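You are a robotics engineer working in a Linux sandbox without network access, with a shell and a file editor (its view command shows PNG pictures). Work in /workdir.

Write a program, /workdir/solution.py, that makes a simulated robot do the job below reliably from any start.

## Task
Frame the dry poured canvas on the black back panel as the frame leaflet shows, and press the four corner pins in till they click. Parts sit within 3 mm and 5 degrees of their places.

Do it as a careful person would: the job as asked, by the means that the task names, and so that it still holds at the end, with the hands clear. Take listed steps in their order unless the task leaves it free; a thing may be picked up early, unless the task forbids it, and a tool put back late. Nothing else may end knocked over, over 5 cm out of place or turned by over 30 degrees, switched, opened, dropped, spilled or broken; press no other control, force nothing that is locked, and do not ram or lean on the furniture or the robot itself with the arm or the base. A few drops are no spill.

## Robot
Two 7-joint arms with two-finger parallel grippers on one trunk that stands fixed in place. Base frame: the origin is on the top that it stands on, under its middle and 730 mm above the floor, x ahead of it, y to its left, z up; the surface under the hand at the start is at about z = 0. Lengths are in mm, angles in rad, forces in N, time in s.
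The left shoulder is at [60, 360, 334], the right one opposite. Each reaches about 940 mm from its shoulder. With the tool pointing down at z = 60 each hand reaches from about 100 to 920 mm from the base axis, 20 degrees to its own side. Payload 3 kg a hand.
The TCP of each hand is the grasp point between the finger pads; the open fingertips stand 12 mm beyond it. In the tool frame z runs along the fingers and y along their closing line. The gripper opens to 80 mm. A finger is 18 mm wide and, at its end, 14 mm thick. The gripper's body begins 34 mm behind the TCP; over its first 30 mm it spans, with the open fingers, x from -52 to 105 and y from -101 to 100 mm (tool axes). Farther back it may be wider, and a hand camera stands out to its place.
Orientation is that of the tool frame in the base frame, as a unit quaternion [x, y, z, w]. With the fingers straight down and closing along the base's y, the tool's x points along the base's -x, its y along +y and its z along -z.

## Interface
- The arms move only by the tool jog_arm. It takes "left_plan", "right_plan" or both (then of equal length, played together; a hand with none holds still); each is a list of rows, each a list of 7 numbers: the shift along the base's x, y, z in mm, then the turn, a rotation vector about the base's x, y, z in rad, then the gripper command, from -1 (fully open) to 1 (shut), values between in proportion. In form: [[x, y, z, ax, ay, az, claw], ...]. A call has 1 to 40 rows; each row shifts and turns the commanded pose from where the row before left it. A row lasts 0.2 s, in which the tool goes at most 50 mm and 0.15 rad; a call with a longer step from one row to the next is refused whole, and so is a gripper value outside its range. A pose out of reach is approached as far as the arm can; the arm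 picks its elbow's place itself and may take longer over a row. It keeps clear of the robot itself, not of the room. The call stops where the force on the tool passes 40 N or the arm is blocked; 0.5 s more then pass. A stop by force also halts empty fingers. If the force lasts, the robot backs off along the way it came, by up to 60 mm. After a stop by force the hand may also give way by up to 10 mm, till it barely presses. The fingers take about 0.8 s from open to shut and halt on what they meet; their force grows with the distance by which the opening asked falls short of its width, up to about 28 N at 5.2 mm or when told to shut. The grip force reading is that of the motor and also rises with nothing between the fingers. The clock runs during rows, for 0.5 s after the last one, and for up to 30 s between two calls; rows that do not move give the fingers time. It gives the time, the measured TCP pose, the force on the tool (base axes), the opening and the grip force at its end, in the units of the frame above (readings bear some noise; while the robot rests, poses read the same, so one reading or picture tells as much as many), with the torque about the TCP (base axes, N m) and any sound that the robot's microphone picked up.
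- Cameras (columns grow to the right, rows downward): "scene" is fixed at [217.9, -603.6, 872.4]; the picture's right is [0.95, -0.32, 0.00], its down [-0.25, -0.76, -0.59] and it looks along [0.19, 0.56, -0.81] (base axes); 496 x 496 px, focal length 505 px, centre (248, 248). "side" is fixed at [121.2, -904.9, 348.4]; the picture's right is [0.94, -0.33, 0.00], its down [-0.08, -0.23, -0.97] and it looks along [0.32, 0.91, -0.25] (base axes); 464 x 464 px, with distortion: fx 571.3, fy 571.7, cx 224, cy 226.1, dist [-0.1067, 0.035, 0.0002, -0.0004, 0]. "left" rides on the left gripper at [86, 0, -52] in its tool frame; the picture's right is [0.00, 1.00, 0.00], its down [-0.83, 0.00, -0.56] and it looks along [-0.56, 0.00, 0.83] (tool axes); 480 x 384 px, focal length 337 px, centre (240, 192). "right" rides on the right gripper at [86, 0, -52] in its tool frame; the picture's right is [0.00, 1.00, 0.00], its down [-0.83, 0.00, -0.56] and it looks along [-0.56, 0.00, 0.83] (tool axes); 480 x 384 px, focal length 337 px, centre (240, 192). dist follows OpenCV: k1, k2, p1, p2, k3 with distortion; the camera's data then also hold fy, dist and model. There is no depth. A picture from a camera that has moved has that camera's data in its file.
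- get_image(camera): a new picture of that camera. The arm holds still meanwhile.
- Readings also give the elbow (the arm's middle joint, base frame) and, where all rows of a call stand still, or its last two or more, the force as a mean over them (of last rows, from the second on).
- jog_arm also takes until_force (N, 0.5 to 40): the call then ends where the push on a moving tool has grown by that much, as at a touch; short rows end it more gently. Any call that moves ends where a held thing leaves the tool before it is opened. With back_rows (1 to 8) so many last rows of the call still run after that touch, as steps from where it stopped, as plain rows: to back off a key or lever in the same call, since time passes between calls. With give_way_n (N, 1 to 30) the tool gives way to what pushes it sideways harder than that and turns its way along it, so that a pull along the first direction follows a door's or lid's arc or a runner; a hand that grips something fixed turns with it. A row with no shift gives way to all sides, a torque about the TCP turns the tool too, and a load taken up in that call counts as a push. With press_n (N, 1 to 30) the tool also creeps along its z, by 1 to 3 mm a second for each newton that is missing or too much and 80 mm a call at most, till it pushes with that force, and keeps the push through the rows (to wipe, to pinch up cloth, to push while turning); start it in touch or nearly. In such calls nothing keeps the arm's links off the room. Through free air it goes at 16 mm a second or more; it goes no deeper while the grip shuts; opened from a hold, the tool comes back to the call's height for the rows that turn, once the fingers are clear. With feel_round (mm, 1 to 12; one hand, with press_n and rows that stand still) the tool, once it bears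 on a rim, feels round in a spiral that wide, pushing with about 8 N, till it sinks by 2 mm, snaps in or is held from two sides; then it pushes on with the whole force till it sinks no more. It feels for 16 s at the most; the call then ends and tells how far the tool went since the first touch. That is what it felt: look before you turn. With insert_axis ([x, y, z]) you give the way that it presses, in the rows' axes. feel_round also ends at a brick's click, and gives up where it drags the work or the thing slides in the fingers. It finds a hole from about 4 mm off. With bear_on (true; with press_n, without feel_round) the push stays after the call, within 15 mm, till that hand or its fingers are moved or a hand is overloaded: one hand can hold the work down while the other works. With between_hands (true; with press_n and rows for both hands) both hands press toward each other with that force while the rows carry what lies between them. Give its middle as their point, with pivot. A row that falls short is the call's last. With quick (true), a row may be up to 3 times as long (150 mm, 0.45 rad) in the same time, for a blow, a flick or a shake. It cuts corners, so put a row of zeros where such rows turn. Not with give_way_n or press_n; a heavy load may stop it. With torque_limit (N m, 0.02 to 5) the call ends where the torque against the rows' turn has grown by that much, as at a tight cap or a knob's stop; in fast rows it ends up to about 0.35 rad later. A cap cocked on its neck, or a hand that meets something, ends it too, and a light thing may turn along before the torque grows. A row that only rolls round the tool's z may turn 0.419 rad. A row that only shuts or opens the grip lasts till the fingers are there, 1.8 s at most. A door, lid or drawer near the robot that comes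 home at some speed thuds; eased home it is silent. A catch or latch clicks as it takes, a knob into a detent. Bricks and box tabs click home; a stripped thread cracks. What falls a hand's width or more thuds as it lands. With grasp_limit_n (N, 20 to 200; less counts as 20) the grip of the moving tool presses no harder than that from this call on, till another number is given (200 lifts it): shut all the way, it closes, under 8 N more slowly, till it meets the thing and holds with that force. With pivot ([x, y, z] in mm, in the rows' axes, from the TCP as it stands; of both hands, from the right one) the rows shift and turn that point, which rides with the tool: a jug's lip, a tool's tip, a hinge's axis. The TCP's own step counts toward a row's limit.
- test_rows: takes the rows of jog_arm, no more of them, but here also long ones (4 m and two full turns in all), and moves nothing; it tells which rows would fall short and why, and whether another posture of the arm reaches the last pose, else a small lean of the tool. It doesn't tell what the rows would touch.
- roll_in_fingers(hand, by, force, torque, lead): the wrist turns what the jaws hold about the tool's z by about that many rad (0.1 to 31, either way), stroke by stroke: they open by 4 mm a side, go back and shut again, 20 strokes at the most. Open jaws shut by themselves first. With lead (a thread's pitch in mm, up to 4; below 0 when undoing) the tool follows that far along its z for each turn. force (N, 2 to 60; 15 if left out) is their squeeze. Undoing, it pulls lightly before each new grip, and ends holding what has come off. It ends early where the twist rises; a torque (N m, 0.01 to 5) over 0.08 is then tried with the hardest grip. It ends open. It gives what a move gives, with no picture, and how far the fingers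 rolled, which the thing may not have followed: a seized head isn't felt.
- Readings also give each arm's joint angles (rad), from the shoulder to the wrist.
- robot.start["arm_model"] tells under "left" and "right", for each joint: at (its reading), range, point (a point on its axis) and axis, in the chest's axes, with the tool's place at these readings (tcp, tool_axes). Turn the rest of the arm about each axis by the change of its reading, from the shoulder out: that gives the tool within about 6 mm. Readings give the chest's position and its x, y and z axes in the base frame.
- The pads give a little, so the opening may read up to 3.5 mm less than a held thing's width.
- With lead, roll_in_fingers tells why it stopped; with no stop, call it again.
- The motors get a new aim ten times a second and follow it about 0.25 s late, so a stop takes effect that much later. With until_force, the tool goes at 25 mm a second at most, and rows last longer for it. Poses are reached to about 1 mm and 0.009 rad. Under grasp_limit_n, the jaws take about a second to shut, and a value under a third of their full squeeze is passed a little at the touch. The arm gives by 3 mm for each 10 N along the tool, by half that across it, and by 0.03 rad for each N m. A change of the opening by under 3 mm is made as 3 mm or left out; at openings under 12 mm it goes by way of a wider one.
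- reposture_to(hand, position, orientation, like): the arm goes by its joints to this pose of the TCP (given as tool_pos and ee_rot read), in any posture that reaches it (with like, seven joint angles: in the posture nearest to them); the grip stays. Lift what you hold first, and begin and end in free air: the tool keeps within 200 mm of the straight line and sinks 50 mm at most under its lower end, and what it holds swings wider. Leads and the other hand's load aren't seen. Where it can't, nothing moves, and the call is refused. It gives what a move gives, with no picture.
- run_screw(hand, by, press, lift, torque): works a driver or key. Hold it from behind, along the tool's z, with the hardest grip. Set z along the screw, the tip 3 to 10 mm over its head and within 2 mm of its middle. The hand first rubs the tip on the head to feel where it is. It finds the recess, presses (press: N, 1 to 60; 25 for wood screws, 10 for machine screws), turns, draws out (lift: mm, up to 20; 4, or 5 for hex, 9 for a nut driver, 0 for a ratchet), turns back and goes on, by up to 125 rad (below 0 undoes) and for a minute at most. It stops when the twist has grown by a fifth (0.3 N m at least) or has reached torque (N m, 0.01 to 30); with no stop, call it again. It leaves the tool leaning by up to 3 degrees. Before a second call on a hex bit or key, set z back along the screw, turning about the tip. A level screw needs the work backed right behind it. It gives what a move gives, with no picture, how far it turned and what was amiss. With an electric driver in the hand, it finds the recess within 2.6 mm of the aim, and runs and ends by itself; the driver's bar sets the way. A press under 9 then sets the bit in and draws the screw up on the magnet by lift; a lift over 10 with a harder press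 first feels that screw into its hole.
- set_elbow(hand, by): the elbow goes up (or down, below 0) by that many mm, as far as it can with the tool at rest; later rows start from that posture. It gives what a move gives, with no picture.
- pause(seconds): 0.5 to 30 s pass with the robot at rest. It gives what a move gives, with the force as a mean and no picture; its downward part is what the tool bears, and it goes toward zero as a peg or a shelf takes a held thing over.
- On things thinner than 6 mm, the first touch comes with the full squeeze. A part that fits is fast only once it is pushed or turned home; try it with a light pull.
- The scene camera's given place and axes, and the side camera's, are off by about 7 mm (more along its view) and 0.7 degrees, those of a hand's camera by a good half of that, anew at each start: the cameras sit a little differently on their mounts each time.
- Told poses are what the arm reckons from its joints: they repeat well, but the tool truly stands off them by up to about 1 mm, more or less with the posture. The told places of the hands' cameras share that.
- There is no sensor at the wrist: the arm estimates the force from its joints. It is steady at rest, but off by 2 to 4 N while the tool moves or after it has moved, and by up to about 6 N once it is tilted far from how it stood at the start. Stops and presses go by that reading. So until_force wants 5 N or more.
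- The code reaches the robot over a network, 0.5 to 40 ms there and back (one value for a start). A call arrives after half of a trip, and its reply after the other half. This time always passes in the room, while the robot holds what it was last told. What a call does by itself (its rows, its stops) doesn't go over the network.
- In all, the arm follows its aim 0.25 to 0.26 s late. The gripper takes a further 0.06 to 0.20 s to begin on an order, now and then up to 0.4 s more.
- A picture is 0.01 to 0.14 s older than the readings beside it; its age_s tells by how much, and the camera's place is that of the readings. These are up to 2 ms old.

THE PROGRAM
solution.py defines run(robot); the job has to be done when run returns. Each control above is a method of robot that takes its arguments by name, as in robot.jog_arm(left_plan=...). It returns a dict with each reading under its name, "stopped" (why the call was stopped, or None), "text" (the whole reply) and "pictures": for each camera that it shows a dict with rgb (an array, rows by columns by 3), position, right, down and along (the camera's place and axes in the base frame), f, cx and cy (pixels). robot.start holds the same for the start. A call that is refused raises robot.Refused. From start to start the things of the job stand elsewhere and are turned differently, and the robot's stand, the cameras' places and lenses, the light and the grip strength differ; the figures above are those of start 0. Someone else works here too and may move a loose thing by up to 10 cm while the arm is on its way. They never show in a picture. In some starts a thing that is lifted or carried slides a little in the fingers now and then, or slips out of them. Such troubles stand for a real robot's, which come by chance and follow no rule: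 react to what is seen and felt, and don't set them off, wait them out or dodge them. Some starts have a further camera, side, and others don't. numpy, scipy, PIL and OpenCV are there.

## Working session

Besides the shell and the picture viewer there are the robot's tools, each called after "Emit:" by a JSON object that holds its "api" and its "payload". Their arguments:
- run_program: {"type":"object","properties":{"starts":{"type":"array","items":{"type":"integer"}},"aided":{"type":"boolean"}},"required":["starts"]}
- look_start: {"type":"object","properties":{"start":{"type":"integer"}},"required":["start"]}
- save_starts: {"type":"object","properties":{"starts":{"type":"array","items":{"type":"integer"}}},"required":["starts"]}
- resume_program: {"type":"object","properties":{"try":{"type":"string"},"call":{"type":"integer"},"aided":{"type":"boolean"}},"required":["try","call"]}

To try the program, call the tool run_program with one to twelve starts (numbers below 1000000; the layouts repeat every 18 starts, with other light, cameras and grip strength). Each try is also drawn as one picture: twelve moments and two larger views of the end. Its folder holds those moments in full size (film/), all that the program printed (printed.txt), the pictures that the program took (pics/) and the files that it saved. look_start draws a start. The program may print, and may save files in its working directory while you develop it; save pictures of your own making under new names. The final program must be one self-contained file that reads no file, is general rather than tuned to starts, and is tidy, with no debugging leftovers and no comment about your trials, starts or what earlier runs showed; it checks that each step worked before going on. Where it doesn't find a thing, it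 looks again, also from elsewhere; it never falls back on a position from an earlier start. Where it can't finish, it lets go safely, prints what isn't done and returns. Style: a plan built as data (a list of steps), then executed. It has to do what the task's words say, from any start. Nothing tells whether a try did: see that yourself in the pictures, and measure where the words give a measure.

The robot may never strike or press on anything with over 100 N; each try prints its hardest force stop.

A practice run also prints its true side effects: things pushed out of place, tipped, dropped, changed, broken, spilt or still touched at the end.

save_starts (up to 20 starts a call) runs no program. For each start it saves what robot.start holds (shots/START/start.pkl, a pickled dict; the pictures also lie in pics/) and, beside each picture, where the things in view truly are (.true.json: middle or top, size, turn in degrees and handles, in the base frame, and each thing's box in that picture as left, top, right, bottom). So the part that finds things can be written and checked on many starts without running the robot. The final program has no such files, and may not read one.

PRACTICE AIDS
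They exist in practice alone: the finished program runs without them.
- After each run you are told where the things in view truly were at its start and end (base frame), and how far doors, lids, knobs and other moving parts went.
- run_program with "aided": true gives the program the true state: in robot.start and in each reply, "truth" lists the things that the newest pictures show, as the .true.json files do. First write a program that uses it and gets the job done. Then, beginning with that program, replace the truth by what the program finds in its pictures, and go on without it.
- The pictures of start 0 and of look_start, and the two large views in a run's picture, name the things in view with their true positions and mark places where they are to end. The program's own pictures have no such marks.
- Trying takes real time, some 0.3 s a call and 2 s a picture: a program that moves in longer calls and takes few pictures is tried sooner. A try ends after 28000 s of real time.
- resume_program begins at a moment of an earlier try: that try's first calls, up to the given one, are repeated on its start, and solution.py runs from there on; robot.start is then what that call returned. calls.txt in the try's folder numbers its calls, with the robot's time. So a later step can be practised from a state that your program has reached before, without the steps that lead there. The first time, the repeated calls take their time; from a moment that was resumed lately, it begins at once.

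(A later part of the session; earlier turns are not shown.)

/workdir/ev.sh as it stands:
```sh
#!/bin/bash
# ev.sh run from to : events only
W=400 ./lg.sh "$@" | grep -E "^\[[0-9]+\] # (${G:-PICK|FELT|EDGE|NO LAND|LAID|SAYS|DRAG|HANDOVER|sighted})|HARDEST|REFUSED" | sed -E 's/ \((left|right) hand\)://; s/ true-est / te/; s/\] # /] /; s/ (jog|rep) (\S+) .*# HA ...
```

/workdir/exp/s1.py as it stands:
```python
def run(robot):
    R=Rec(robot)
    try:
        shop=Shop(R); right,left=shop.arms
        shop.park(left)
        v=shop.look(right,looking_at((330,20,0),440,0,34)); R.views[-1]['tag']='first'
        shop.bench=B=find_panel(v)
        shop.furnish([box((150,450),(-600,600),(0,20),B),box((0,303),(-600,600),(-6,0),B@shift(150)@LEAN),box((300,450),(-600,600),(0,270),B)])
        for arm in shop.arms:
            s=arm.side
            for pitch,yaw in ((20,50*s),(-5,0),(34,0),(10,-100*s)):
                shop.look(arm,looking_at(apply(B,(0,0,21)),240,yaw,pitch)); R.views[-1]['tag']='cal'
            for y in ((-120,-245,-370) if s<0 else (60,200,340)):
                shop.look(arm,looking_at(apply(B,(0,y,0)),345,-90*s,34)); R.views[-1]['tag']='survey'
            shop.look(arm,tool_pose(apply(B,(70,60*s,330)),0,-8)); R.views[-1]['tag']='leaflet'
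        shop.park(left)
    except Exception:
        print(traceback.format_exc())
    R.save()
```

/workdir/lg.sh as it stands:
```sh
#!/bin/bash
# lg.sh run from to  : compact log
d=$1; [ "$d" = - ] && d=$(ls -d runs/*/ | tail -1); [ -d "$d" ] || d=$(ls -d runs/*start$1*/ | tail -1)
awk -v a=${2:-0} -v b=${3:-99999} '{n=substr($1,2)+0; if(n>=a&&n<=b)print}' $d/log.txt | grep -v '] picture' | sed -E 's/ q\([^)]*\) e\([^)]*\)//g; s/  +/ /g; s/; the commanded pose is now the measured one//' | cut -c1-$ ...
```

```bash
cd /workdir && cat dev.py | head -80; cat /tmp/p1.py; cat /tmp/s1.py; cat dry.py | head -90; cat exp/t2.py; ls runs | tail -12
```

```text
import pickle, glob, sys, os, time
for f in sorted(glob.glob('/workdir/src/[a-y]_*.py')):
    exec(compile(open(f).read(), f, 'exec'))
from PIL import Image
np.set_printoptions(precision=1,suppress=True,linewidth=200)
def overlay(view, items, scale=2, crop=None, boxes=()):
    im=cv2.resize(view.rgb.astype(np.uint8),None,fx=scale,fy=scale,interpolation=cv2.INTER_CUBIC)
    allp=[]
    for shape,T in items:
        at,px,n,_=view.drawn(shape,T,boxes); allp.append(px)
        for p in px: cv2.circle(im,tuple(np.round(((p+0.5)*scale-0.5)*16).astype(int)),12,(0,255,255),-1,cv2.LINE_AA,4)
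    if crop is not None:
        c=np.concatenate(allp); c=(c.min(0)+c.max(0))/2*scale if len(c) else view.centre*scale
        im=cv2.getRectSubPix(im,crop,tuple(map(float,c)))
    return im[::-1,::-1]
def sheet(ims,out,cols):
    h=max(i.shape[0] for i in ims); w=max(i.shape[1] for i in ims)
    W=np.zeros((h*((len(ims)+cols-1)//cols),w*cols,3),np.uint8)
    for j,i in enumerate(ims): W[j//cols*h:j//cols*h+i.shape[0],j%cols*w:j%cols*w+i.shape[1]]=i
    Image.fromarray(W).save(out)
def load(run):
    D=pickle.load(open(run+'/out.pkl','rb')); V=[]; L={'left':Lens(),'right':Lens()}
    for v in D['views']:
        h=v['hand']; s=v['state']; T=pose(Rotation.from_quat(s[h+'_ee_rot']).as_matrix(),s[h+'_tool_pos'])
        w=View(v['pic'],L[h],finger_blinds(T,s[h+'_gripper_width'])); w.tool=T; w.tag=v['tag']; w.truth=v['truth']; w.state=s; w.hand=h; V.append(w)
    return V
def truths(V):
    return list({(t['name'],*t['centre']):t for v in V for t in v.truth}.values())
NAMES={'spacer':'canvas spacer','lower rail':'lower frame rail','upper rail':'upper frame rail','pin':'corner pin','canvas':'dry poured canvas'}
class Fake:
    def __init__(s,start): s.start=start
def world(n):
    D=pickle.load(open(f'/workdir/worlds/{n}.pkl','rb')); shop=Shop(Fake(D['start'])); shop.bench=D['bench']; shop.furnish(placed(D['leaflet'],LEAFLET.boxes))
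    S={s.name:s for s in SEATS}; shop.parts=[Part(S[k],T) for k,T in D['parts']]; return shop
def loaded(run):
    """views with calibrated lenses, and the states"""
    run=run if os.path.isdir(str(run)) else sorted(glob.glob(f'/workdir/runs/*start{run}'))[-1]
    V=load(run); S=pickle.load(open(run+'/states.pkl','rb')); s=S[min(S)]
    for v,d in zip(V,pickle.load(open(run+'/out.pkl','rb'))['views']): v.n=d['n']; v.lens.error,v.lens.board_tints=s['lens'][v.hand=='left']
    return {v.n:v for v in V},S
def deg(T): return untwist(T)*[1,1,1,57.3,57.3,57.3]
def state(run,n):
    run=run if os.path.isdir(str(run)) else sorted(glob.glob(f'/workdir/runs/*start{run}'))[-1]
    S=pickle.load(open(run+'/states.pkl','rb')); s=S[max(k for k in S if k<=n)]
    D=pickle.load(open('/workdir/worlds/0.pkl','rb')); shop=Shop(Fake(dict(D['start'],arm_model=s['model'])))
    N={x.name:x for x in SEATS}; shop.bench=s['bench']; shop.furnish(s['backdrop'][:2] if 'backdrop' in s else s['scenery'][len(FIXTURES+PEG_BOXES):][:2])
    for k,T,seated in s['parts']: shop.parts.append(Part(N[k],T)); shop.parts[-1].seated=seated
    return shop
def desc(p):
    G=p.square; skew=math.degrees(np.linalg.norm(step_between(G,p.grip)[3:]))
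    if p.part.shape is PIN: d='l%d%s'%(round(math.degrees(math.asin(-G[2,2]))),'' if G[2,0]<1e-6 else 'f')+('E' if abs(G[2,1])>.5 else 's' if apply(G,(0,0,8))[2]<12 else '')
    else: d='o%d/p%d'%(apply(G,(0,0,12))[0],round(math.degrees(math.asin(G[0,2]))))
    return '%s%.1f(%s k%d d%.1f)'%(p.arm.name[0].upper(),p.cost,d,round(skew),p.detour)
exec(open('/workdir/dev.py').read())
shop=state('runs/036_start183',830)
B=inverse(shop.bench)
for p in shop.parts:
    if p.shape is PIN: print(apply(B,p.place),'head',apply(B@p.T,HEAD),p.seated)
print('leaflet',apply(B,shop.backdrop[0][0][:3,3]),shop.backdrop[0][1], heading(shop.backdrop[0][0][:3,1]))
w=world(3); print('world leaflet',apply(inverse(w.bench),w.backdrop[0][0][:3,3]),heading(w.backdrop[0][0][:3,1]))
for p in w.parts:
    if p.shape is PIN: print(apply(B,p.place),'head',apply(B@p.T,HEAD),p.seated)
pin=[p for p in shop.parts if p.shape is PIN and not p.seated][0]
for nm,rel in (('framed',shop.relief(pin)),('bare',Relief([b for p in shop.parts if p.shape in(SPACER,CANVAS) for b in p.boxes],shop.ground))):
    print(nm,[desc(p) for p in itertools.islice(picks_for(shop.arms,pin,[],rel),5)])
    g=GRIPS[PIN]; P=pin.T@g.poses
    near=rel.headroom(finger_clouds(P,g.widths,LEAST_GAP),1)[0]; hand=rel.headroom(clouds_at(P,HAND_SKIN),2)[0]
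    ok=(near>0.7)&(P[:,2,2]<-0.25)
    for k in np.flatnonzero(ok)[np.argsort(-hand[ok])][:8]:
        pk=Pick(0,pin,shop.right,g.poses[k],g.square[g.rows[k]],0,0)
        print('   ',desc(pk),'hand %.1f'%hand[k],'z',P[k][:3,2].round(2),'x',P[k][:3,0].round(2),[a.chain.solve(P[k][None])[1][0] for a in shop.arms],hand_costs(shop.arms,P[k][None],rel).ravel())
__name__='x'
exec(open('/workdir/dry.py').read())
for L in map(int,sys.argv[1:]):
    SHOP=shop=world(L); shop.robot=R=DryRobot(shop); CUR=None; LOG.clear()
    for a in shop.arms: a.robot=R
    for sh in (SPACER,CANVAS):
        for p,S in zip([p for p in shop.parts if p.shape is sh],SEATS[sh]): p.T=shop.bench@S; p.seated=True
    pin=min((p for p in shop.parts if p.shape is PIN),key=lambda p:math.dist(p.place[:2],(60,-360)))
    t=time.time(); st=strokes(shop,pin); _p('L',L,'head',apply(pin.T,HEAD),'tip',apply(pin.T,TIP),len(st),'strokes %.1f s'%(time.time()-t))
    for c,P,_ in st[:4]: _p('  %.1f'%c,apply(P[0],(100,0,-17)),apply(P[-1],(100,0,-17)),'heading %.0f dip %.0f'%(heading(P[0][:3,0]),math.degrees(math.asin(-P[0][2,0]))))
    _p(sweep(shop,pin),pin.place,'%.1f s'%(time.time()-t),LOG, 'cost after',pick_cost(shop.arms,pin,shop.free_seats(PIN),shop.relief(pin),14))
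# kinematic dry run with perfect perception:  python3 dry.py L...
import time,sys
exec(open('/workdir/dev.py').read())
class DryRobot:
    class Refused(Exception): pass
    def __init__(s,shop): s.shop=shop; s.n=0
    def put(s,arm,q,T=None):
        T=arm.chain.forward(q[None])[0][0] if T is None else T; n=arm.name
        return {n+'_joint angles':q,n+'_tool_pos':T[:3,3],n+'_ee_rot':Rotation.from_matrix(T[:3,:3]).as_quat(),'stopped':None}
    def jog_arm(s,**k):
        s.n+=1; r={}
        for arm in s.shop.arms:
            rows=k.get(arm.name+'_plan')
            if rows:
                T=arm.T
                for row in rows: T=stepped(T,np.array(row[:6]))
                q,ok=arm.chain.solve(T[None],arm.reading('joint angles'))
                if not ok[0]: LOG.append('rows beyond limits %s %s q%s'%(arm.name,T[:3,3].round(),q[0].round(1)))
                r.update(s.put(arm,q[0],T)); r[arm.name+'_gripper_width']=max(arm.gap,(20 if s.shop.other(arm).load else WIDTH[0]) if arm.gap==0 else 0)
        return r
    def reposture_to(s,hand,position,like,orientation):
        s.n+=1; arm=s.shop.left if hand=='left' else s.shop.right
        return s.put(arm,np.array(like),pose(Rotation.from_quat(orientation).as_matrix(),position))
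    def test_rows(s,**k): s.n+=1; return {'text':'ok'}
WIDTH=[0]; LOG=[]
Arm.look=lambda s:None
def inspect(shop,arm,part): close_views(shop,arm,part.shape,part.T,shop.scenery+shop.boxes(part))
def last_look(*a): pass
def look_at_load(shop,arm): arm.load.T=arm.T@arm.hold
def edge_in(arm,t): return t
def feel_in(arm,goal,offsets,rim,depth,force): arm.move(shift(z=depth)@goal); return True
_take=take
def take(shop,pick):
    WIDTH[0]=widths_across(pick.part.shape,pick.square[None])[0]; LOG.append('PICK %s %s %s'%(pick.part.shape.name,apply(inverse(shop.bench),pick.part.place).round(),desc(pick))); _take(shop,pick)
_press=press_pin
def press_pin(shop,pin):
    try: _press(shop,pin)
    except Trouble as t:
        if 'its hole' not in str(t): raise
        shop.parts.append(pin)
    pin.seated=True; pin.T=nearest_seat(shop,pin)
def lay_canvas(shop,canvas):
    T=shift(*canvas.place)@turn('z',(heading(canvas.T[:3,0])+45)%90-45)
    for arm in shop.arms: arm.gap=80
    shop.park(shop.right)
    for arm in shop.arms[::-1]: shop.travel(arm,shift(z=45)@T@tool_pose((0,90*arm.side,5.5),-90*arm.side))
    canvas.T=shop.free_seats(CANVAS)[0]
    drive({arm:[shift(z=60)@canvas.T@tool_pose((0,98*arm.side,5.5),-90*arm.side)] for arm in shop.arms},30)
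    for arm in shop.arms: shop.park(arm)
_route=route; STAT=[]
def route(arm,goal,relief,refused):
    t=time.time(); c=_route(arm,goal,relief,refused); qs=[arm.reading('joint angles')]+[q for _,q in c]
    rooms=[room_along(arm,postures_between(a,b),relief,2).min() for a,b in zip(qs,qs[1:])]
    via=max([q[3]*(q[1]<-0.4) for q in qs[1:-1]],default=0); STAT.append((len(c),time.time()-t))
    if min(rooms)<5 or via>2.75: LOG.append('  route %s %s -> %s rooms %s via q3 %.2f'%(arm.name,arm.aim[:3,3].round(),[T[:3,3].round().tolist() for T,_ in c],np.round(rooms),via))
    return c
_p=print
def print(*a):
    LOG.append('SAYS '+keep('s')+a[0]+' goals %s'%[x.goal[:3,3].round().tolist() for x in SHOP.arms])
    if sum(l.startswith('SAYS') for l in LOG)>3: raise KeyboardInterrupt
def snap(shop): return dict(parts=[(p.shape.name,p.T.copy(),p.seated) for p in shop.parts],readings={k:v for k,v in shop.readings.items() if k.startswith(('left_','right_'))},arms=[(a.aim,a.gap,a.goal,list(a.shunned),a.hold,shop.parts.index(a.load) if a.load else None) for a in shop.arms])
def restore(L,k):
    global SHOP,CUR
    s=pickle.load(open(f'/tmp/dry{L}.pkl','rb'))[k]; SHOP=shop=world(L); N={x.name:x for x in SEATS}; shop.parts=[]; CUR=None
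    for n,T,seated in s['parts']: shop.parts.append(Part(N[n],T)); shop.parts[-1].seated=seated
    shop.readings.update(s['readings']); shop.robot=R=DryRobot(shop)
    for a,v in zip(shop.arms,s['arms']): a.aim,a.gap,a.goal,a.shunned,a.hold,i=v; a.load=None if i is None else shop.parts[i]; a.robot=R
    return shop
SNAPS=[]
def keep(tag):
    if CUR is not None: SNAPS.append(snap(SHOP)); pickle.dump(SNAPS,open(f'/tmp/dry{CUR}.pkl','wb')); return '#%d '%(len(SNAPS)-1)
    return ''
_adv=advance
def advance(shop,shape): LOG.append('PICKSTATE '+keep('a')); _adv(shop,shape)
def dry(L,verbose=False):
    global SHOP,CUR
    SHOP=shop=world(L); shop.robot=R=DryRobot(shop); LOG.clear(); STAT.clear(); SNAPS.clear(); t=time.time(); CUR=L
    for a in shop.arms: a.robot=R
    try:
        for st in PLAN[1:]: st.action(shop,*st.arguments)
        end='done'
    except (KeyboardInterrupt,Stuck,Trouble) as e: end='FAILED '+str(e)
    _p('L%d'%L,end,'picks',sum(l.startswith('PICK ') for l in LOG),'calls',R.n,'routes',len(STAT),'corners %.2f'%np.mean([s[0] for s in STAT]),'route cpu %.0f of %.0f'%(sum(s[1] for s in STAT),time.time()-t),flush=True)
    for l in dict.fromkeys(LOG):
        if verbose or not l.startswith('PICK'): _p('   ',l[:200])
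    return shop
if __name__=='__main__':
    for L in sys.argv[1:]: dry(int(L),bool(os.environ.get('V')))
import functools
def truth_of(part_shape,place):
    N={'spacer':'canvas spacer','lower rail':'lower frame rail','upper rail':'upper frame rail','pin':'corner pin','canvas':'dry poured canvas'}
    tr=[t for t in (REC.views[-1]['truth'] or []) if t['name']==N.get(part_shape.name)]
    if not tr: return ''
    t=min(tr,key=lambda t:math.dist(t['centre'],place)); return 'true-est %s tilt %s'%(np.array(t['centre'])-place,t.get('tilt'))
def deg(T): return untwist(T)*[1,1,1,57.3,57.3,57.3]
def wrap(name,after=None,before=None):
    f=globals()[name]
    def g(*a,**k):
        if before: before(*a,**k)
        r=f(*a,**k)
        if after: after(r,sys._getframe(1).f_code.co_name,*a,**k)
        return r
    globals()[name]=g
def _fit(r,who,shape,T,*a,**k):
    if who in('last_look','lay_canvas','watch'): note(who,shape.name,'%.2f'%r[0],deg(inverse(T)@r[1]),truth_of(shape,r[1][:3,3]))
wrap('fit',_fit)
_lal=look_at_load; LOADS=[]
def look_at_load(shop,arm):
    global fit
    f=fit; got=[]; before=arm.T@arm.hold
    def g(*a,**k): got.append(f(*a,**k)); return got[-1]
    fit=g
    try: _lal(shop,arm)
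    finally: fit=f
    LOADS.append((REC.n,arm.load.shape.name,before,arm.load.T))
    note('look_at_load',arm.load.shape.name,'%.2f'%got[0][0]+('/%.2f'%max(x[0] for x in got) if len(got)>1 else ''),deg(inverse(before)@arm.load.T),truth_of(arm.load.shape,arm.load.place))
def _low(r,who,*a): note('LOWERED',r,'drop %.1f'%a[-1])
wrap('lower_bar',_low); wrap('lower_pin',_low)
wrap('edge_in',lambda r,who,arm,t:note('EDGE',r if r is None else (r-t)[:3,3]))
_feel=feel_in
def feel_in(arm,goal,offsets,*a):
    seen=[]
    def gen():
        for o in offsets:
            yield o
            seen.append(round(float((arm.T-goal)[2,3]),1))
    r=_feel(arm,goal,gen(),*a); note('FELT',arm.load.shape.name,r,seen,'end',(arm.T-goal)[:3,3],'depth %.1f'%a[1]); return r
def _settled(r,who,g,*a):
    if who=='inspect': note('inspect',g[0][0].name,'%.2f'%r[0],deg(inverse(g[0][1])@r[1].T),truth_of(g[0][0],r[1].place),'at',apply(inverse(SHOP.bench),r[1].place),'misfit %.1f'%misfit(SHOP,r[1]))
wrap('settled',_settled)
def _sighted(r,who,*a):
    for s,p in r: note('sighted',p.shape.name,'%.2f'%s,apply(inverse(SHOP.bench),p.place),'up %.2f'%p.T[2,2])
wrap('sighted',_sighted)
def desc(p):
    G=p.square; skew=math.degrees(np.linalg.norm(step_between(G,p.grip)[3:]))
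    if p.part.shape is PIN: d='l%d%s'%(round(math.degrees(math.asin(-G[2,2]))),'' if G[2,0]<1e-6 else 'f')+('E' if abs(G[2,1])>.5 else 's' if apply(G,(0,0,8))[2]<12 else '')
    else: d='o%d/p%d'%(apply(G,(0,0,12))[0],round(math.degrees(math.asin(G[0,2]))))
    return '%s %s %s%.1f(%s k%d d%.1f)'%(p.part.shape.name,apply(inverse(SHOP.bench),p.part.place),p.arm.name[0].upper(),p.cost,d,round(skew),p.detour)
wrap('take',before=lambda shop,pick:note('PICK',desc(pick)))
wrap('best_landing',lambda r,who,*a:r or note('NO LANDING'))
wrap('ways_out',lambda r,who,part,rel:note('DRAG',part.shape.name,apply(inverse(SHOP.bench),part.place),[w[:2].round() for w in r[:3]]))
wrap('sweep',lambda r,who,shop,pin:note('DRAG swept',r,apply(inverse(SHOP.bench),pin.place)),lambda shop,pin:note('DRAG sweep',apply(inverse(SHOP.bench),pin.place)))
wrap('hand_over',lambda r,*a:note('HANDOVER',r))
wrap('let_go',lambda r,who,*a:who=='lay_down' and note('LAID',apply(inverse(SHOP.bench),r.place)))
STATES={}
def keep(shop,*a):
    STATES[REC.n]=dict(bench=shop.bench,backdrop=shop.backdrop,parts=[(p.shape.name,p.T,p.seated) for p in shop.parts],lost=list(shop.lost),odds={k.name:v.astype(np.float16) for k,v in shop.odds.items()},lens=[(a.lens.error,a.lens.board_tints) for a in shop.arms],gaps=[a.gap for a in shop.arms],model=shop.readings['arm_model'],step=STEP)
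    pickle.dump(STATES,open('states.pkl','wb')); note('STATE',*[x.name for x in a],'cpu %.0f real %.0f'%(time.process_time(),time.time()-REC.t0))
wrap('advance',before=keep); wrap('free_pins',before=keep)
_print=print
def print(*a,**k):
    if 'file' in k: return _print(*a,**k)
    note('SAYS',*a); REC.troubles+=1
    if REC.troubles>globals().get('TROUBLES',11): raise Exception('dev: too many troubles')
    if not a[0].startswith('Trying'): _print(*a)
_Shop=Shop
RESUME=globals().get('RESUME')
def Shop(robot):
    global SHOP
    if RESUME:
        s=RESUME; robot.start=dict(robot.start,arm_model=s['model']); robot.start.setdefault('chest position',[0,0,333.9])
    SHOP=shop=_Shop(robot)
    if RESUME:
        S={x.name:x for x in SEATS}; shop.bench=s['bench']; shop.furnish(s['backdrop'][:2] if 'backdrop' in s else s['scenery'][len(FIXTURES+PEG_BOXES):][:2])
        for k,T,seated in s['parts']: shop.parts.append(Part(S[k],T)); shop.parts[-1].seated=seated
        shop.lost=[p for p in s['lost'] if isinstance(p,np.ndarray)]; shop.odds.update({S[k]:v.astype(float) for k,v in s.get('odds',{}).items()})
        for a,l,g in zip(shop.arms,s['lens'],s['gaps']): a.lens.error,a.lens.board_tints=l; a.gap=g
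    return shop
def _step(k,st):
    def act(shop,*a):
        global STEP; STEP=k
        if RESUME and k<RESUME['step'] or k>globals().get('LAST',99): return
        st.action(shop,*a)
    return st._replace(action=act)
PLAN=[_step(k,st._replace(action=globals()[st.action.__name__] if st.action.__name__=='free_pins' else st.action)) for k,st in enumerate(PLAN)]
real_run=run
def run(robot):
    R=Rec(robot)
    try: real_run(R)
    except Exception as e: _print(e if str(e).startswith('dev:') else traceback.format_exc()[-900:])
    note('END cpu %.0f real %.0f'%(time.process_time(),time.time()-REC.t0)); R.save(loads=LOADS)
035_start183
035_start184
035_start185
035_start191
035_start192
035_start195
036_start183
036_start184
036_start186
036_start190
036_start192
036_start194
```

```bash
cd /workdir && G='PICK|NO LAND|LAID|SAYS|DRAG|HANDOVER|END|EDGE None|FELT.*False|inspect pin|sighted pin|STATE' W=170 ./ev.sh 192 0 2000 | tail -60
```

```text
[628] STATE pin cpu 242 real 946
[636] inspect pin 0.64 [ 1.5 1.2 1.5 1. -2.8 -0.1] te[-1.1 -0.6 -0.3] tilt 83 at [ 38.2 -126.8 17.3] misfit 95.0
[640] PICK pin [ 38.2 -126.8 17.3] L7.4(l0E k10 d4.0)
[648] SAYS Trying again: the fingers met something beside a pin.
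[650] STATE pin cpu 248 real 967
[660] inspect pin 0.09 [-8.6 -0. -8.6 27.2 18.1 2.3] te[25.2 -0.4 -8.2] tilt 83 at [ -39.1 -135.7 25.2] misfit 99.2
[660] sighted pin 0.63 [ -14.9 -136.5 18.1] up 0.11
[660] DRAG sweep [ -14.9 -136.5 18.1]
[660] DRAG swept False [ -14.9 -136.5 18.1]
[660] DRAG pin [ -14.9 -136.5 18.1] [array([-32., -31.]), array([-69., -30.]), array([-54., -52.])]
[660] SAYS Trying again: there is no way to take a pin.
[662] STATE pin cpu 265 real 994
[676] inspect pin 0.77 [ 0.6 -0.1 0.6 0.1 1.7 -0. ] te[ 0.3 0.2 -0.6] tilt 83 at [ -14.2 -136.4 17.6] misfit 113.7
[676] DRAG sweep [ -14.2 -136.4 17.6]
[676] DRAG swept False [ -14.2 -136.4 17.6]
[676] DRAG pin [ -14.2 -136.4 17.6] [array([-18., -8.]), array([-14., -14.]), array([-75., -5.])]
[676] SAYS Trying again: there is no way to take a pin.
[678] STATE pin cpu 270 real 1009
[688] inspect pin 0.71 [-0.2 0.4 0.5 0.5 -0.8 -0. ] te[ 0.1 -0.4 -0.9] tilt 83 at [ -14. -135.8 17.9] misfit 113.6
[688] DRAG sweep [ -14. -135.8 17.9]
[688] DRAG swept False [ -14. -135.8 17.9]
[688] DRAG pin [ -14. -135.8 17.9] [array([-20., -1.]), array([20., 1.]), array([18., 8.])]
[688] SAYS Trying again: there is no way to take a pin.
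[690] STATE pin cpu 274 real 1021
[700] inspect pin 0.67 [ 0.1 -0.1 -0.6 0.3 -0.5 -0. ] te[ 0.6 -0.1 -0.7] tilt 83 at [ -14.5 -136.1 17.7] misfit 113.4
[700] DRAG sweep [ -14.5 -136.1 17.7]
[700] DRAG swept False [ -14.5 -136.1 17.7]
[700] DRAG pin [ -14.5 -136.1 17.7] [array([-15., -14.]), array([-18., -8.]), array([-75., -4.])]
[700] SAYS Trying again: there is no way to take a pin.
[702] STATE pin cpu 279 real 1034
[712] inspect pin 0.72 [ 0.3 -0.1 0. -0.2 -0.9 0. ] te[ 0.4 0. -0.4] tilt 83 at [ -14.3 -136.2 17.4] misfit 113.4
[712] DRAG sweep [ -14.3 -136.2 17.4]
[712] DRAG swept False [ -14.3 -136.2 17.4]
[712] DRAG pin [ -14.3 -136.2 17.4] [array([-69., -30.]), array([-33., -31.]), array([-55., -51.])]
[712] SAYS Trying again: there is no way to take a pin.
[714] STATE pin cpu 284 real 1047
[724] inspect pin 0.66 [-0.4 -0.1 -0.1 -0.6 2.1 0.1] te[ 0.6 0.2 -0.8] tilt 83 at [ -14.5 -136.4 17.8] misfit 113.4
[724] DRAG sweep [ -14.5 -136.4 17.8]
[724] DRAG swept False [ -14.5 -136.4 17.8]
[724] DRAG pin [ -14.5 -136.4 17.8] [array([-14., -14.]), array([-18., -8.]), array([-75., -5.])]
[724] SAYS Trying again: there is no way to take a pin.
[726] STATE pin cpu 289 real 1059
[737] inspect pin 0.85 [-0.5 -0.5 1.1 0.1 -0.3 -0. ] te[-0.6 0.3 -1.4] tilt 83 at [ -13.3 -136.5 18.4] misfit 114.2
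[737] DRAG sweep [ -13.3 -136.5 18.4]
[737] DRAG swept False [ -13.3 -136.5 18.4]
[737] DRAG pin [ -13.3 -136.5 18.4] [array([-18., -8.]), array([-14., -14.]), array([-75., -5.])]
[737] SAYS Trying again: there is no way to take a pin.
[739] STATE pin cpu 294 real 1071
[750] inspect pin 0.83 [ 1.8 0.4 -0.6 -1.1 -1.7 0.1] te[-0.1 0.1 0.4] tilt 83 at [ -13.8 -136.3 16.6] misfit 113.8
[750] DRAG sweep [ -13.8 -136.3 16.6]
[750] DRAG swept False [ -13.8 -136.3 16.6]
[750] DRAG pin [ -13.8 -136.3 16.6] [array([-32., -32.]), array([-68., -31.]), array([-53., -53.])]
[750] SAYS Trying again: there is no way to take a pin.
[752] STATE pin cpu 299 real 1085
[763] inspect pin 0.74 [-1. 0.3 -0.9 0.6 -0.5 -0.1] te[ 0.9 0.2 -0.4] tilt 83 at [ -14.8 -136.4 17.4] misfit 112.6
[763] DRAG sweep [ -14.8 -136.4 17.4]
[763] DRAG swept False [ -14.8 -136.4 17.4]
[763] DRAG pin [ -14.8 -136.4 17.4] [array([-32., -31.]), array([-54., -52.]), array([-68., -31.])]
[763] SAYS Trying again: there is no way to take a pin.
[763] END cpu 304 real 1095
```

```bash
cd /workdir && grep -l "DRAG pin\|DRAG spacer\|DRAG lower\|DRAG upper" runs/*/log.txt; for f in $(grep -l " drag" runs/*/log.txt); do echo == $f; grep -E "^\[[0-9]+\] (jog drag|# DRAG [plus]|# inspect)" $f | grep -A6 -m2 "DRAG [plu]\|DRAG spa" | cut -c1-150 | head -24; done 2>/dev/null | head -70
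```

```text
runs/034_start184/log.txt
runs/034_start185/log.txt
runs/034_start191/log.txt
runs/034_start192/log.txt
runs/035_start184/log.txt
runs/036_start183/log.txt
runs/036_start184/log.txt
runs/036_start190/log.txt
runs/036_start192/log.txt
== runs/034_start184/log.txt
[115] # DRAG spacer [-159.  -244.    20.5] [array([ 0., 20.]), array([-6., 19.]), array([  6., -19.])]
[118] jog drag/within_reach/make_way/park/pass_to  t=171 R1 p(480.5 -400.3 599.7) F(0.0 1.4 -0.5) w79.9 q(-0.1 -0.3 -0.0 1.7 -0.0 1.7 -0.1) e(30 -360 
[121] jog drag/set_gap  t=173 L3 p(480.3 399.9 599.7) F(-0.9 0.2 0.1) w0.0 q(-0.1 -0.3 0.0 1.7 0.0 1.7 -0.1) e(30 357 659) 
[124] jog drag/pass_to  t=178 L1 p(182.1 -260.6 93.1) F(1.8 0.3 1.1) w0.0 q(1.2 0.7 0.0 1.8 0.8 0.9 0.9) e(149 119 535) 
[125] jog drag/pass_to  t=179 L1 p(182.7 -260.8 67.9) F(1.3 -0.1 0.8) w0.0 q(1.2 0.7 0.0 1.8 0.8 0.9 0.9) e(153 110 522) 
[127] jog drag  t=180 L3 p(183.1 -261.8 50.5) F(0.4 -1.0 0.5) w0.0 q(1.2 0.7 0.1 1.8 0.9 0.9 0.9) e(156 103 511) 
[128] jog drag/touch {'until_force': 6} t=182 L6 p(183.1 -262.3 46.4) F(1.1 -2.3 1.9) w0.0 q(1.2 0.8 0.1 1.8 0.9 0.9 0.9) e(157 102 509) stopped in ro
== runs/035_start184/log.txt
[117] # DRAG spacer [-159.6 -243.7   20.6] [array([ 0., 20.]), array([-7., 19.]), array([  7., -19.])]
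[120] jog drag/within_reach/make_way/park/pass_to  t=179 R1 p(480.5 -400.3 600.2) F(1.5 0.3 -1.4) w79.9 q(-0.1 -0.3 -0.0 1.7 -0.0 1.7 -0.1) e(31 -360 
[123] jog drag/set_gap  t=182 L3 p(480.3 398.9 599.9) F(-1.1 -1.1 -1.1) w0.0 q(-0.1 -0.3 0.0 1.7 -0.0 1.7 -0.1) e(31 357 659) 
[126] jog drag/pass_to  t=186 L1 p(182.4 -260.5 93.2) F(1.4 -0.4 1.4) w0.0 q(1.2 0.7 0.0 1.8 0.8 0.9 0.9) e(150 119 535) 
[127] jog drag/pass_to  t=187 L1 p(182.6 -260.6 68.6) F(0.3 -0.5 1.0) w0.0 q(1.2 0.7 0.1 1.8 0.8 0.9 0.9) e(155 110 522) 
[129] jog drag  t=188 L3 p(182.4 -261.8 51.0) F(0.0 -0.9 0.8) w0.0 q(1.2 0.7 0.1 1.8 0.8 0.9 0.9) e(158 103 511) 
[130] jog drag/touch {'until_force': 6} t=190 L6 p(183.0 -261.5 46.6) F(0.4 -1.6 1.1) w0.0 q(1.2 0.8 0.1 1.8 0.8 0.9 0.9) e(159 102 508) stopped in ro
== runs/036_start183/log.txt
[711] # DRAG pin [  19.8 -132.7   19.6] [array([-12., -16.]), array([17., 10.]), array([20.,  4.])]
[714] jog drag/set_gap  t=1026 L3 p(378.1 -179.8 109.1) F(-0.5 0.4 -0.5) w0.0 q(1.0 0.6 0.0 1.9 -0.1 0.8 -0.6) e(184 156 557) 
[716] jog drag/pass_to  t=1028 L1 p(389.0 -179.9 87.9) F(-0.3 0.4 0.5) w0.0 q(1.0 0.6 0.0 2.0 0.4 0.3 -0.9) e(187 161 560) 
[717] jog drag/pass_to  t=1029 L1 p(389.7 -179.9 63.3) F(0.0 0.4 -0.3) w0.0 q(1.0 0.6 0.1 2.0 0.4 0.3 -0.9) e(195 152 546) 
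[719] jog drag  t=1030 L3 p(389.2 -179.4 47.4) F(-0.5 0.8 0.4) w0.0 q(1.0 0.6 0.1 2.0 0.4 0.3 -0.9) e(201 146 537) 
[720] jog drag/touch {'until_force': 6} t=1032 L6 p(389.7 -179.6 40.5) F(-0.9 0.5 1.3) w0.0 q(1.0 0.7 0.1 2.0 0.4 0.3 -0.9) e(203 143 532) 
[721] jog drag  t=1033 L3 p(389.8 -179.6 40.4) F(-0.8 2.2 7.0) w0.0 q(1.0 0.7 0.1 2.0 0.4 0.3 -0.9) e(203 143 532) 
--
[817] # DRAG pin [ 183.  -118.1    5.9] [array([-10., -74.]), array([-21., -40.]), array([ -9., -18.])]
[830] # inspect pin 0.74 [-0.3  0.4  0.1 -0.6 -1.1  0.1] true-est [ 0.9  0.7 -1.3] tilt 83 at [ 182.6 -118.     6.3] misfit 109.9
[830] # DRAG sweep [ 182.6 -118.     6.3]
[830] # DRAG swept False [ 182.6 -118.     6.3]
[830] # DRAG pin [ 182.6 -118.     6.3] [array([ -9., -74.]), array([-20., -40.]), array([ -9., -18.])]
[841] # inspect pin 0.81 [ 0.4 -0.3  0.4  0.5  1.2 -0.1] true-est [ 0.5  0.3 -1. ] tilt 83 at [ 183.  -117.5    6. ] misfit 110.8
[841] # DRAG sweep [ 183.  -117.5    6. ]
== runs/036_start184/log.txt
[114] # DRAG spacer [-159.5 -243.8   20.5] [array([ 0., 20.]), array([-7., 19.]), array([  7., -19.])]
[117] jog drag/within_reach/make_way/park/pass_to  t=179 R1 p(479.9 -399.5 599.4) F(0.2 0.8 -2.2) w79.9 q(-0.1 -0.3 -0.0 1.7 -0.0 1.7 -0.1) e(30 -360 
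[120] jog drag/set_gap  t=181 L3 p(479.6 400.5 599.7) F(-0.7 -1.0 -0.1) w0.0 q(-0.1 -0.3 -0.0 1.7 -0.0 1.7 -0.1) e(30 358 659) 
[123] jog drag/pass_to  t=188 L1 p(181.7 -261.5 93.4) F(0.6 -0.8 -0.3) w0.0 q(1.2 0.7 0.0 1.8 0.8 0.9 0.9) e(149 118 535) 
[124] jog drag/pass_to  t=188 L1 p(181.9 -262.3 68.3) F(0.9 0.1 1.1) w0.0 q(1.2 0.7 0.0 1.8 0.8 0.9 0.9) e(153 109 521) 
[126] jog drag  t=190 L3 p(182.4 -262.5 51.2) F(1.0 -0.3 -0.5) w0.0 q(1.2 0.7 0.1 1.8 0.8 0.9 0.9) e(156 103 511) 
[127] jog drag/touch {'until_force': 6} t=192 L6 p(182.6 -263.1 46.8) F(1.1 -0.6 0.9) w0.0 q(1.2 0.8 0.1 1.8 0.8 0.9 0.9) e(157 102 508) stopped in ro
```

```bash
cd /workdir && G='PICK pin|NO LAND|LAID|SAYS|DRAG|HANDOVER|inspect pin|sighted pin|STATE$|STATE cpu' W=150 ./ev.sh 192 0 640 | head -30; cat /tmp/sub.py; cat /tmp/top.py
```

```text
[61] sighted pin 0.93 [ -9.8 -131.5 18.4] up 0.06
[61] sighted pin 0.92 [158.6 -61. 12.1] up 0.44
[61] sighted pin 0.90 [ -77.2 -376.7 17. ] up -0.45
[61] sighted pin 0.88 [ 43.4 -126. 17.4] up 0.12
[144] HANDOVER True
[155] LAID [-179.7 -200.1 13.2]
[248] STATE cpu 126 real 460
[260] inspect pin 0.80 [ 1. 0.3 -0.6 0.8 -1.2 -0.1] te[ 0.5 0.2 -0.3] tilt 83 at [ -10.4 -131.4 17.3] misfit 116.1
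[260] DRAG sweep [ -10.4 -131.4 17.3]
[260] DRAG swept False [ -10.4 -131.4 17.3]
[260] DRAG sweep [ -10.4 -131.4 17.3]
[260] DRAG swept False [ -10.4 -131.4 17.3]
[260] DRAG pin [ -10.4 -131.4 17.3] [array([-75., -3.]), array([-20., -1.]), array([-45., -2.])]
[467] inspect pin 0.74 [ 0.8 -0.7 0.6 -0.7 1.2 0.3] te[ 0.8 -0.8 0.3] tilt 65 at [157.5 -60.8 11.7] misfit 96.6
[468] PICK pin [157.5 -60.8 11.7] L2.1(l32 k0 d1.1)
[511] inspect pin 0.80 [-0.4 0.5 0.2 1.3 1.7 -0.1] te[-0.1 0.2 -0.9] tilt 83 at [ 43.2 -126.6 17.9] misfit 91.1
[512] PICK pin [ 43.2 -126.6 17.9] R5.8(l0E k0 d4.0)
[519] SAYS Trying again: the fingers missed a pin.
[535] inspect pin 0.61 [-0.5 -0.9 3.5 -0.4 1.6 0. ] te[ 1.3 -0.7 -1.7] tilt 83 at [ 39.8 -125.6 18.7] misfit 93.4
[535] sighted pin 0.61 [ 39.9 -125.6 18.7] up 0.07
[536] PICK pin [ 39.8 -125.6 18.7] L5.6(l0E k0 d4.0)
[543] SAYS Trying again: the fingers missed a pin.
[555] inspect pin 0.82 [ 0. -0.6 1.9 0.8 -1.5 0.4] te[ 0.7 0.1 -0.1] tilt 115 at [ -78.1 -378.2 16.1] misfit 315.5
[556] PICK pin [ -78.1 -378.2 16.1] L5.9(l-45 k0 d4.0)
[581] LAID [ 90. 225.2 22.3]
[581] reposture_to inspect/close_views/two_views/make_way/park/pass_to/swing REFUSED it found no way there; nothing moved [480. 400. 600.] [-0.1 -0.3 
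[594] inspect pin 0.46 [ 1.9 -1. -1. -6.6 -3.2 -0.5] te[-0.3 -1.4 -3.2] tilt 83 at [ 91.2 226. 20.2] misfit 142.4
[594] sighted pin 0.80 [ 91.3 225.3 17.1] up 0.12
[595] PICK pin [ 91.3 225.3 17.1] R2.0(l39 k0 d0.2)
[636] inspect pin 0.64 [ 1.5 1.2 1.5 1. -2.8 -0.1] te[-1.1 -0.6 -0.3] tilt 83 at [ 38.2 -126.8 17.3] misfit 95.0
def sub(f,*pairs):
    f='/workdir/'+f; s=open(f).read()
    for a,b in zip(pairs[::2],pairs[1::2]):
        assert s.count(a)==1,(f,a,s.count(a))
        s=s.replace(a,b)
    open(f,'w').write(s)
exec(open('/workdir/dev.py').read())
def top(shop,lab):
    r=shop.relief(); h=r.heights
    g=(np.clip(h,0,130)/130)**0.6*200+30
    im=np.dstack([g]*3).astype(np.uint8)
    for p in shop.parts:
        m=Relief(p.boxes).heights>0
        im[m]={'pin':(255,220,0),'spacer':(255,255,255),'canvas':(200,60,200),'lower rail':(150,70,20),'upper rail':(200,110,40)}[p.shape.name]
    im=np.ascontiguousarray(im[60:720,200:1250])   # x -40..620, y -550..500
    for a in shop.arms:
        c=a.chain.shoulder[:2]-Relief.CORNER-(60,200); cv2.circle(im,(int(c[1]),int(c[0])),105,(255,0,0),1)
    im=np.ascontiguousarray(im[::-1,::-1]); cv2.putText(im,lab,(10,40),0,1.3,(0,255,255),2)
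    return cv2.resize(im,None,fx=0.62,fy=0.62,interpolation=cv2.INTER_AREA)
sheet([top(world(int(n)),'L'+n) for n in sys.argv[1:]],'/workdir/v/a.png',3)
```

```bash
cd /workdir && G='PICK pin|NO LAND|SAYS|DRAG|inspect pin|sighted pin|STATE cpu|END' W=160 ./ev.sh 190 0 2000 | tail -42; cat lq.sh
```

```text
[742] inspect pin 0.64 [-0.5 0.6 -0.6 0.7 -0.2 -0.4] te[-0.5 0.2 0.5] tilt 65 at [-123.3 -387.4 11.5] misfit 319.2
[748] PICK pin [-123.3 -387.4 11.5] L11.7(l60 k20 d4.0)
[752] reposture_to take/pass_to/swing REFUSED it found no way there; nothing moved [ 174. -267. 62.] [ 1.1 0.7 0.2 2.1 -0.4 -0.2 -3.1]
[757] reposture_to take/pass_to/swing REFUSED it found no way there; nothing moved [ 174. -267. 62.] [ 1.1 0.7 0.2 2.1 -0.4 -0.2 -3.1]
[759] reposture_to take/pass_to/swing REFUSED it found no way there; nothing moved [ 174. -267. 62.] [ 1.1 0.7 0.2 2.1 -0.4 -0.2 -3.1]
[762] reposture_to take/pass_to/swing REFUSED it found no way there; nothing moved [ 174. -267. 62.] [ 1.1 0.7 0.2 2.1 -0.4 -0.2 -3.1]
[763] SAYS Trying again: the left arm finds no way.
[775] inspect pin 0.79 [-0.4 -0.2 0.5 -0.4 0.3 0.2] te[-0.6 -0.2 -0.1] tilt 65 at [-123.2 -387.1 12.1] misfit 318.8
[775] DRAG sweep [-123.2 -387.1 12.1]
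[775] DRAG swept False [-123.2 -387.1 12.1]
[775] DRAG pin [-123.2 -387.1 12.1] []
[775] SAYS Trying again: there is no way to take a pin.
[791] inspect pin 0.61 [ 0.4 -0.6 0.9 -0.3 -0.3 0.1] te[-0.8 -1.3 -0.2] tilt 65 at [-123.1 -386. 12.2] misfit 317.6
[791] sighted pin 0.61 [-123.1 -386. 12.2] up 0.45
[797] PICK pin [-123.1 -386. 12.2] L16.3(l60 k20 d4.0)
[801] reposture_to take/pass_to/swing REFUSED it found no way there; nothing moved [ 174. -266. 62.] [ 1.2 0.7 0.1 2.2 -0.4 -0.2 -3.1]
[806] reposture_to take/pass_to/swing REFUSED it found no way there; nothing moved [ 174. -266. 62.] [ 1.2 0.7 0.1 2.2 -0.4 -0.2 -3.1]
[808] reposture_to take/pass_to/swing REFUSED it found no way there; nothing moved [ 174. -266. 62.] [ 1.2 0.7 0.1 2.2 -0.4 -0.2 -3.1]
[810] reposture_to take/pass_to/swing REFUSED it found no way there; nothing moved [ 174. -266. 62.] [ 1.2 0.7 0.1 2.2 -0.4 -0.2 -3.1]
[811] SAYS Trying again: the left arm finds no way.
[823] inspect pin 0.82 [-0.1 0.9 -1.1 0.1 0.9 -0.1] te[-0.4 0. 0.3] tilt 65 at [-123.5 -387.3 11.7] misfit 319.1
[823] DRAG sweep [-123.5 -387.3 11.7]
[823] DRAG swept False [-123.5 -387.3 11.7]
[823] DRAG pin [-123.5 -387.3 11.7] []
[823] SAYS Trying again: there is no way to take a pin.
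[839] inspect pin 0.59 [-0.1 -0.9 1.1 0. -1.2 -0. ] te[-0.8 -1.2 -0.3] tilt 65 at [-123. -386. 12.3] misfit 317.6
[839] sighted pin 0.60 [-123.1 -386.1 12.2] up 0.45
[845] PICK pin [-123. -386. 12.3] L23.8(l60 k20 d4.0)
[849] reposture_to take/pass_to/swing REFUSED it found no way there; nothing moved [ 174. -266. 63.] [ 1.1 0.7 0.2 2.2 -0.4 -0.2 -3.1]
[854] reposture_to take/pass_to/swing REFUSED it found no way there; nothing moved [ 174. -266. 63.] [ 1.1 0.7 0.2 2.2 -0.4 -0.2 -3.1]
[857] reposture_to take/pass_to/swing REFUSED it found no way there; nothing moved [ 174. -266. 63.] [ 1.1 0.7 0.2 2.2 -0.4 -0.2 -3.1]
[860] reposture_to take/pass_to/swing REFUSED it found no way there; nothing moved [ 174. -266. 63.] [ 1.1 0.7 0.2 2.2 -0.4 -0.2 -3.1]
[861] SAYS Trying again: the left arm finds no way.
[870] reposture_to inspect/close_views/two_views/pass_to/swing REFUSED it found no way there; nothing moved [ 210. -271. 100.] [ 1.3 0.6 0. 1.8 0.4 0.7 -1.8]
[874] inspect pin 0.81 [-0.1 0.6 -1.4 0. 0.6 -0. ] te[-0.7 0.2 0.2] tilt 65 at [-123.2 -387.5 11.8] misfit 319.2
[874] DRAG sweep [-123.2 -387.5 11.8]
[874] DRAG swept False [-123.2 -387.5 11.8]
[874] DRAG pin [-123.2 -387.5 11.8] []
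[874] SAYS Trying again: there is no way to take a pin.
[876] SAYS Trying again: the left arm stopped short (stopped in row 3 the arm was blocked (arm near the other arm)).
[878] SAYS Trying again: the left arm stopped short (stopped in row 2 the arm was blocked (arm near the other arm)).
[878] END cpu 335 real 1189
#!/bin/bash
# lq.sh start from to : log with joints
d=$1; [ -d "$d" ] || d=$(ls -d runs/*start$1*/ | tail -1)
awk -v a=${2:-0} -v b=${3:-99999} '{n=substr($1,2)+0; if(n>=a&&n<=b)print}' $d/log.txt | grep -vE '\] picture|every row is in reach|STATE' | sed -E 's/ e\([^)]*\)//; s/ t=[0-9]+//; s/  +/ /g; s/inspect\/close_views\/two_views/insp/; s/; the commanded.*//; s/the force on the tool changed.*/TOUCH/; s/ \((left|right) hand\)//; s/true-est /te/' | cut -c1-${W:-170}
```

```bash
cd /workdir && W=190 ./lq.sh 190 863 880; G='PICK pin|NO LAND|SAYS|DRAG|inspect pin|sighted pin|STATE cpu|END' W=160 ./ev.sh 190 0 742 | head -30
```

```text
[863] jog recover L3 p(224.5 -265.9 133.5) F(-1.1 -0.9 -0.3) w40.6 q(0.8 0.6 0.4 2.2 -0.6 -0.0 -3.1) 
[864] test insp/within_reach/reaches/verdict left hand would fall short: row 2 (row 2: joint 2, 7 at its end (1 is at the shoulder); short by 4.0 mm and 0.087 rad; another posture of the arm
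[865] rep insp/pass_to/swing L0 p(264.2 -240.4 100.6) F(-0.8 0.3 1.6) w40.6 q(1.0 0.5 0.2 2.1 0.3 0.3 -1.0) 
[866] rep insp/pass_to/swing L0 p(210.4 -256.4 121.3) F(0.6 -1.6 -0.1) w40.6 q(1.3 0.5 -0.0 2.0 1.0 0.7 1.1) 
[867] jog insp/pass_to L1 p(210.8 -255.0 121.0) F(0.8 -1.3 0.2) w79.7 q(1.3 0.5 -0.0 2.0 1.0 0.7 1.1) 
[868] jog insp/pass_to L1 p(211.2 -255.5 95.9) F(0.2 -0.3 1.2) w79.7 q(1.2 0.6 0.0 2.0 1.0 0.6 1.1) 
[870] test insp/within_reach/reaches/verdict left hand would fall short: row 2, 3, 4, 5 (row 2: the arm would meet the other arm; short by 2.0 mm and 0.279 rad; another posture of the arm re
[870] reposture_to insp/pass_to/swing REFUSED it found no way there; nothing moved [ 210. -271. 100.] [ 1.3 0.6 0. 1.8 0.4 0.7 -1.8]
[872] jog insp/pass_to/swing L40 p(210.6 -270.7 99.1) F(0.5 -1.1 2.2) w79.7 q(1.0 0.6 0.3 1.8 0.1 0.7 -1.6) 
[873] jog insp/pass_to L1 p(210.7 -270.7 99.2) F(0.5 -1.0 2.3) w79.7 q(1.0 0.6 0.3 1.8 0.1 0.7 -1.6) 
[874] # inspect pin 0.81 [-0.1 0.6 -1.4 0. 0.6 -0. ] te[-0.7 0.2 0.2] tilt 65 at [-123.2 -387.5 11.8] misfit 319.2
[874] # DRAG sweep [-123.2 -387.5 11.8]
[874] # DRAG swept False [-123.2 -387.5 11.8]
[874] # DRAG pin [-123.2 -387.5 11.8] []
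[874] # SAYS Trying again: there is no way to take a pin.
[875] jog recover/set_gap L3 p(210.7 -270.7 99.1) F(0.4 -1.1 2.2) w79.7 q(1.0 0.6 0.3 1.8 0.1 0.7 -1.6) 
[876] jog recover L3 p(210.3 -270.9 105.9) F(-1.5 -0.7 1.5) w79.7 q(1.0 0.6 0.3 1.8 0.1 0.7 -1.6) stopped in row 3: the arm was blocked (arm near the other arm)
[876] # SAYS Trying again: the left arm stopped short (stopped in row 3: the arm was blocked (arm near the other arm)
[877] jog recover/set_gap L3 p(210.4 -270.8 105.9) F(-1.6 -0.6 1.5) w79.7 q(1.0 0.6 0.3 1.8 0.1 0.7 -1.6) 
[878] jog recover L3 p(210.3 -270.8 105.7) F(-1.1 -0.8 0.6) w79.7 q(1.0 0.6 0.3 1.8 0.1 0.7 -1.6) stopped in row 2: the arm was blocked (arm near the other arm)
[878] # SAYS Trying again: the left arm stopped short (stopped in row 2: the arm was blocked (arm near the other arm)
[878] # END cpu 335 real 1189
[71] reposture_to survey/pass_to/swing REFUSED it found no way there; nothing moved [301. 410. 254.] [ 1.4 -1.6 -1. 3. -1.2 2.2 -0.5]
[75] sighted pin 0.82 [ -12.8 -134.1 17.5] up 0.12
[75] sighted pin 0.80 [-120.4 -373.2 16.2] up 0.30
[75] sighted pin 0.79 [142.4 56.9 17.5] up -0.46
[75] sighted pin 0.70 [159.9 77.6 6.1] up 0.15
[206] STATE cpu 112 real 386
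[366] SAYS Trying again: a upper rail has been moved.
[437] inspect pin 0.74 [-0.3 -0. -0.2 1.4 5.4 -0.1] te[-0.2 0.1 -1.3] tilt 83 at [159.8 77.4 6.3] misfit 97.6
[442] PICK pin [159.8 77.4 6.3] R7.4(l0E k0 d4.0)
[486] inspect pin 0.84 [ 0.1 1.1 -1.9 -1.1 0.3 0.1] te[-0.4 -0.3 -0.3] tilt 83 at [ 61.1 201.9 17.3] misfit 139.3
[487] PICK pin [ 61.1 201.9 17.3] L3.0(l32 k0 d1.2)
[529] inspect pin 0.67 [ 0.3 -0.2 1.9 0.2 -2.8 0.1] te[-1. 0.5 -0.4] tilt 114 at [143.6 56. 16.4] misfit 103.5
[530] PICK pin [143.6 56. 16.4] L6.7(l-18s k10 d4.0)
[564] inspect pin 0.86 [ 0.2 -1. 1.8 1.7 0.3 -15.2] te[-1.3 0.3 0.8] tilt 83 at [ 89.1 223.2 17.2] misfit 157.5
[565] PICK pin [ 89.1 223.2 17.2] L1.3(l39 k0 d0.2)
[608] inspect pin 0.64 [-0.4 0.3 0.3 -0.2 1.6 0. ] te[-0.7 -0.9 -0.9] tilt 83 at [ -12.9 -134.5 17.9] misfit 108.8
[609] PICK pin [ -12.9 -134.5 17.9] L7.7(l0E k10 d4.0)
[644] inspect pin 0.89 [ 0.1 -0.9 0.4 -0.4 -0.3 0. ] te[-1.6 0.6 -0.5] tilt 83 at [120.3 250.9 17.5] misfit 183.7
[645] PICK pin [120.3 250.9 17.5] L2.2(l52 k0 d0.9)
[691] inspect pin 0.71 [-0.3 0.9 -1.1 -1.6 6. 0.4] te[-1. 0.3 -0.1] tilt 79 at [-120.9 -374.5 16.1] misfit 307.2
[692] PICK pin [-120.9 -374.5 16.1] L10.7(l45 k20 d4.0)
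[702] SAYS Trying again: the fingers missed a pin.
[715] inspect pin 0.28 [ -1.6 2. -12.6 -1.1 -4.9 0.6] te[-5.6 -0.4 -3.2] tilt 65 at [-118.2 -386.9 15.2] misfit 318.4
[715] sighted pin 0.78 [-123.3 -387.2 12. ] up 0.44
[715] DRAG sweep [-123.3 -387.2 12. ]
[715] DRAG swept False [-123.3 -387.2 12. ]
[715] DRAG pin [-123.3 -387.2 12. ] []
[715] SAYS Trying again: there is no way to take a pin.
[730] inspect pin 0.67 [ 0.8 -0.5 0.2 -0.3 -0.4 0.2] te[-0.8 -0.8 0.7] tilt 65 at [-123. -386.5 11.3] misfit 318.1
[730] DRAG sweep [-123. -386.5 11.3]
```

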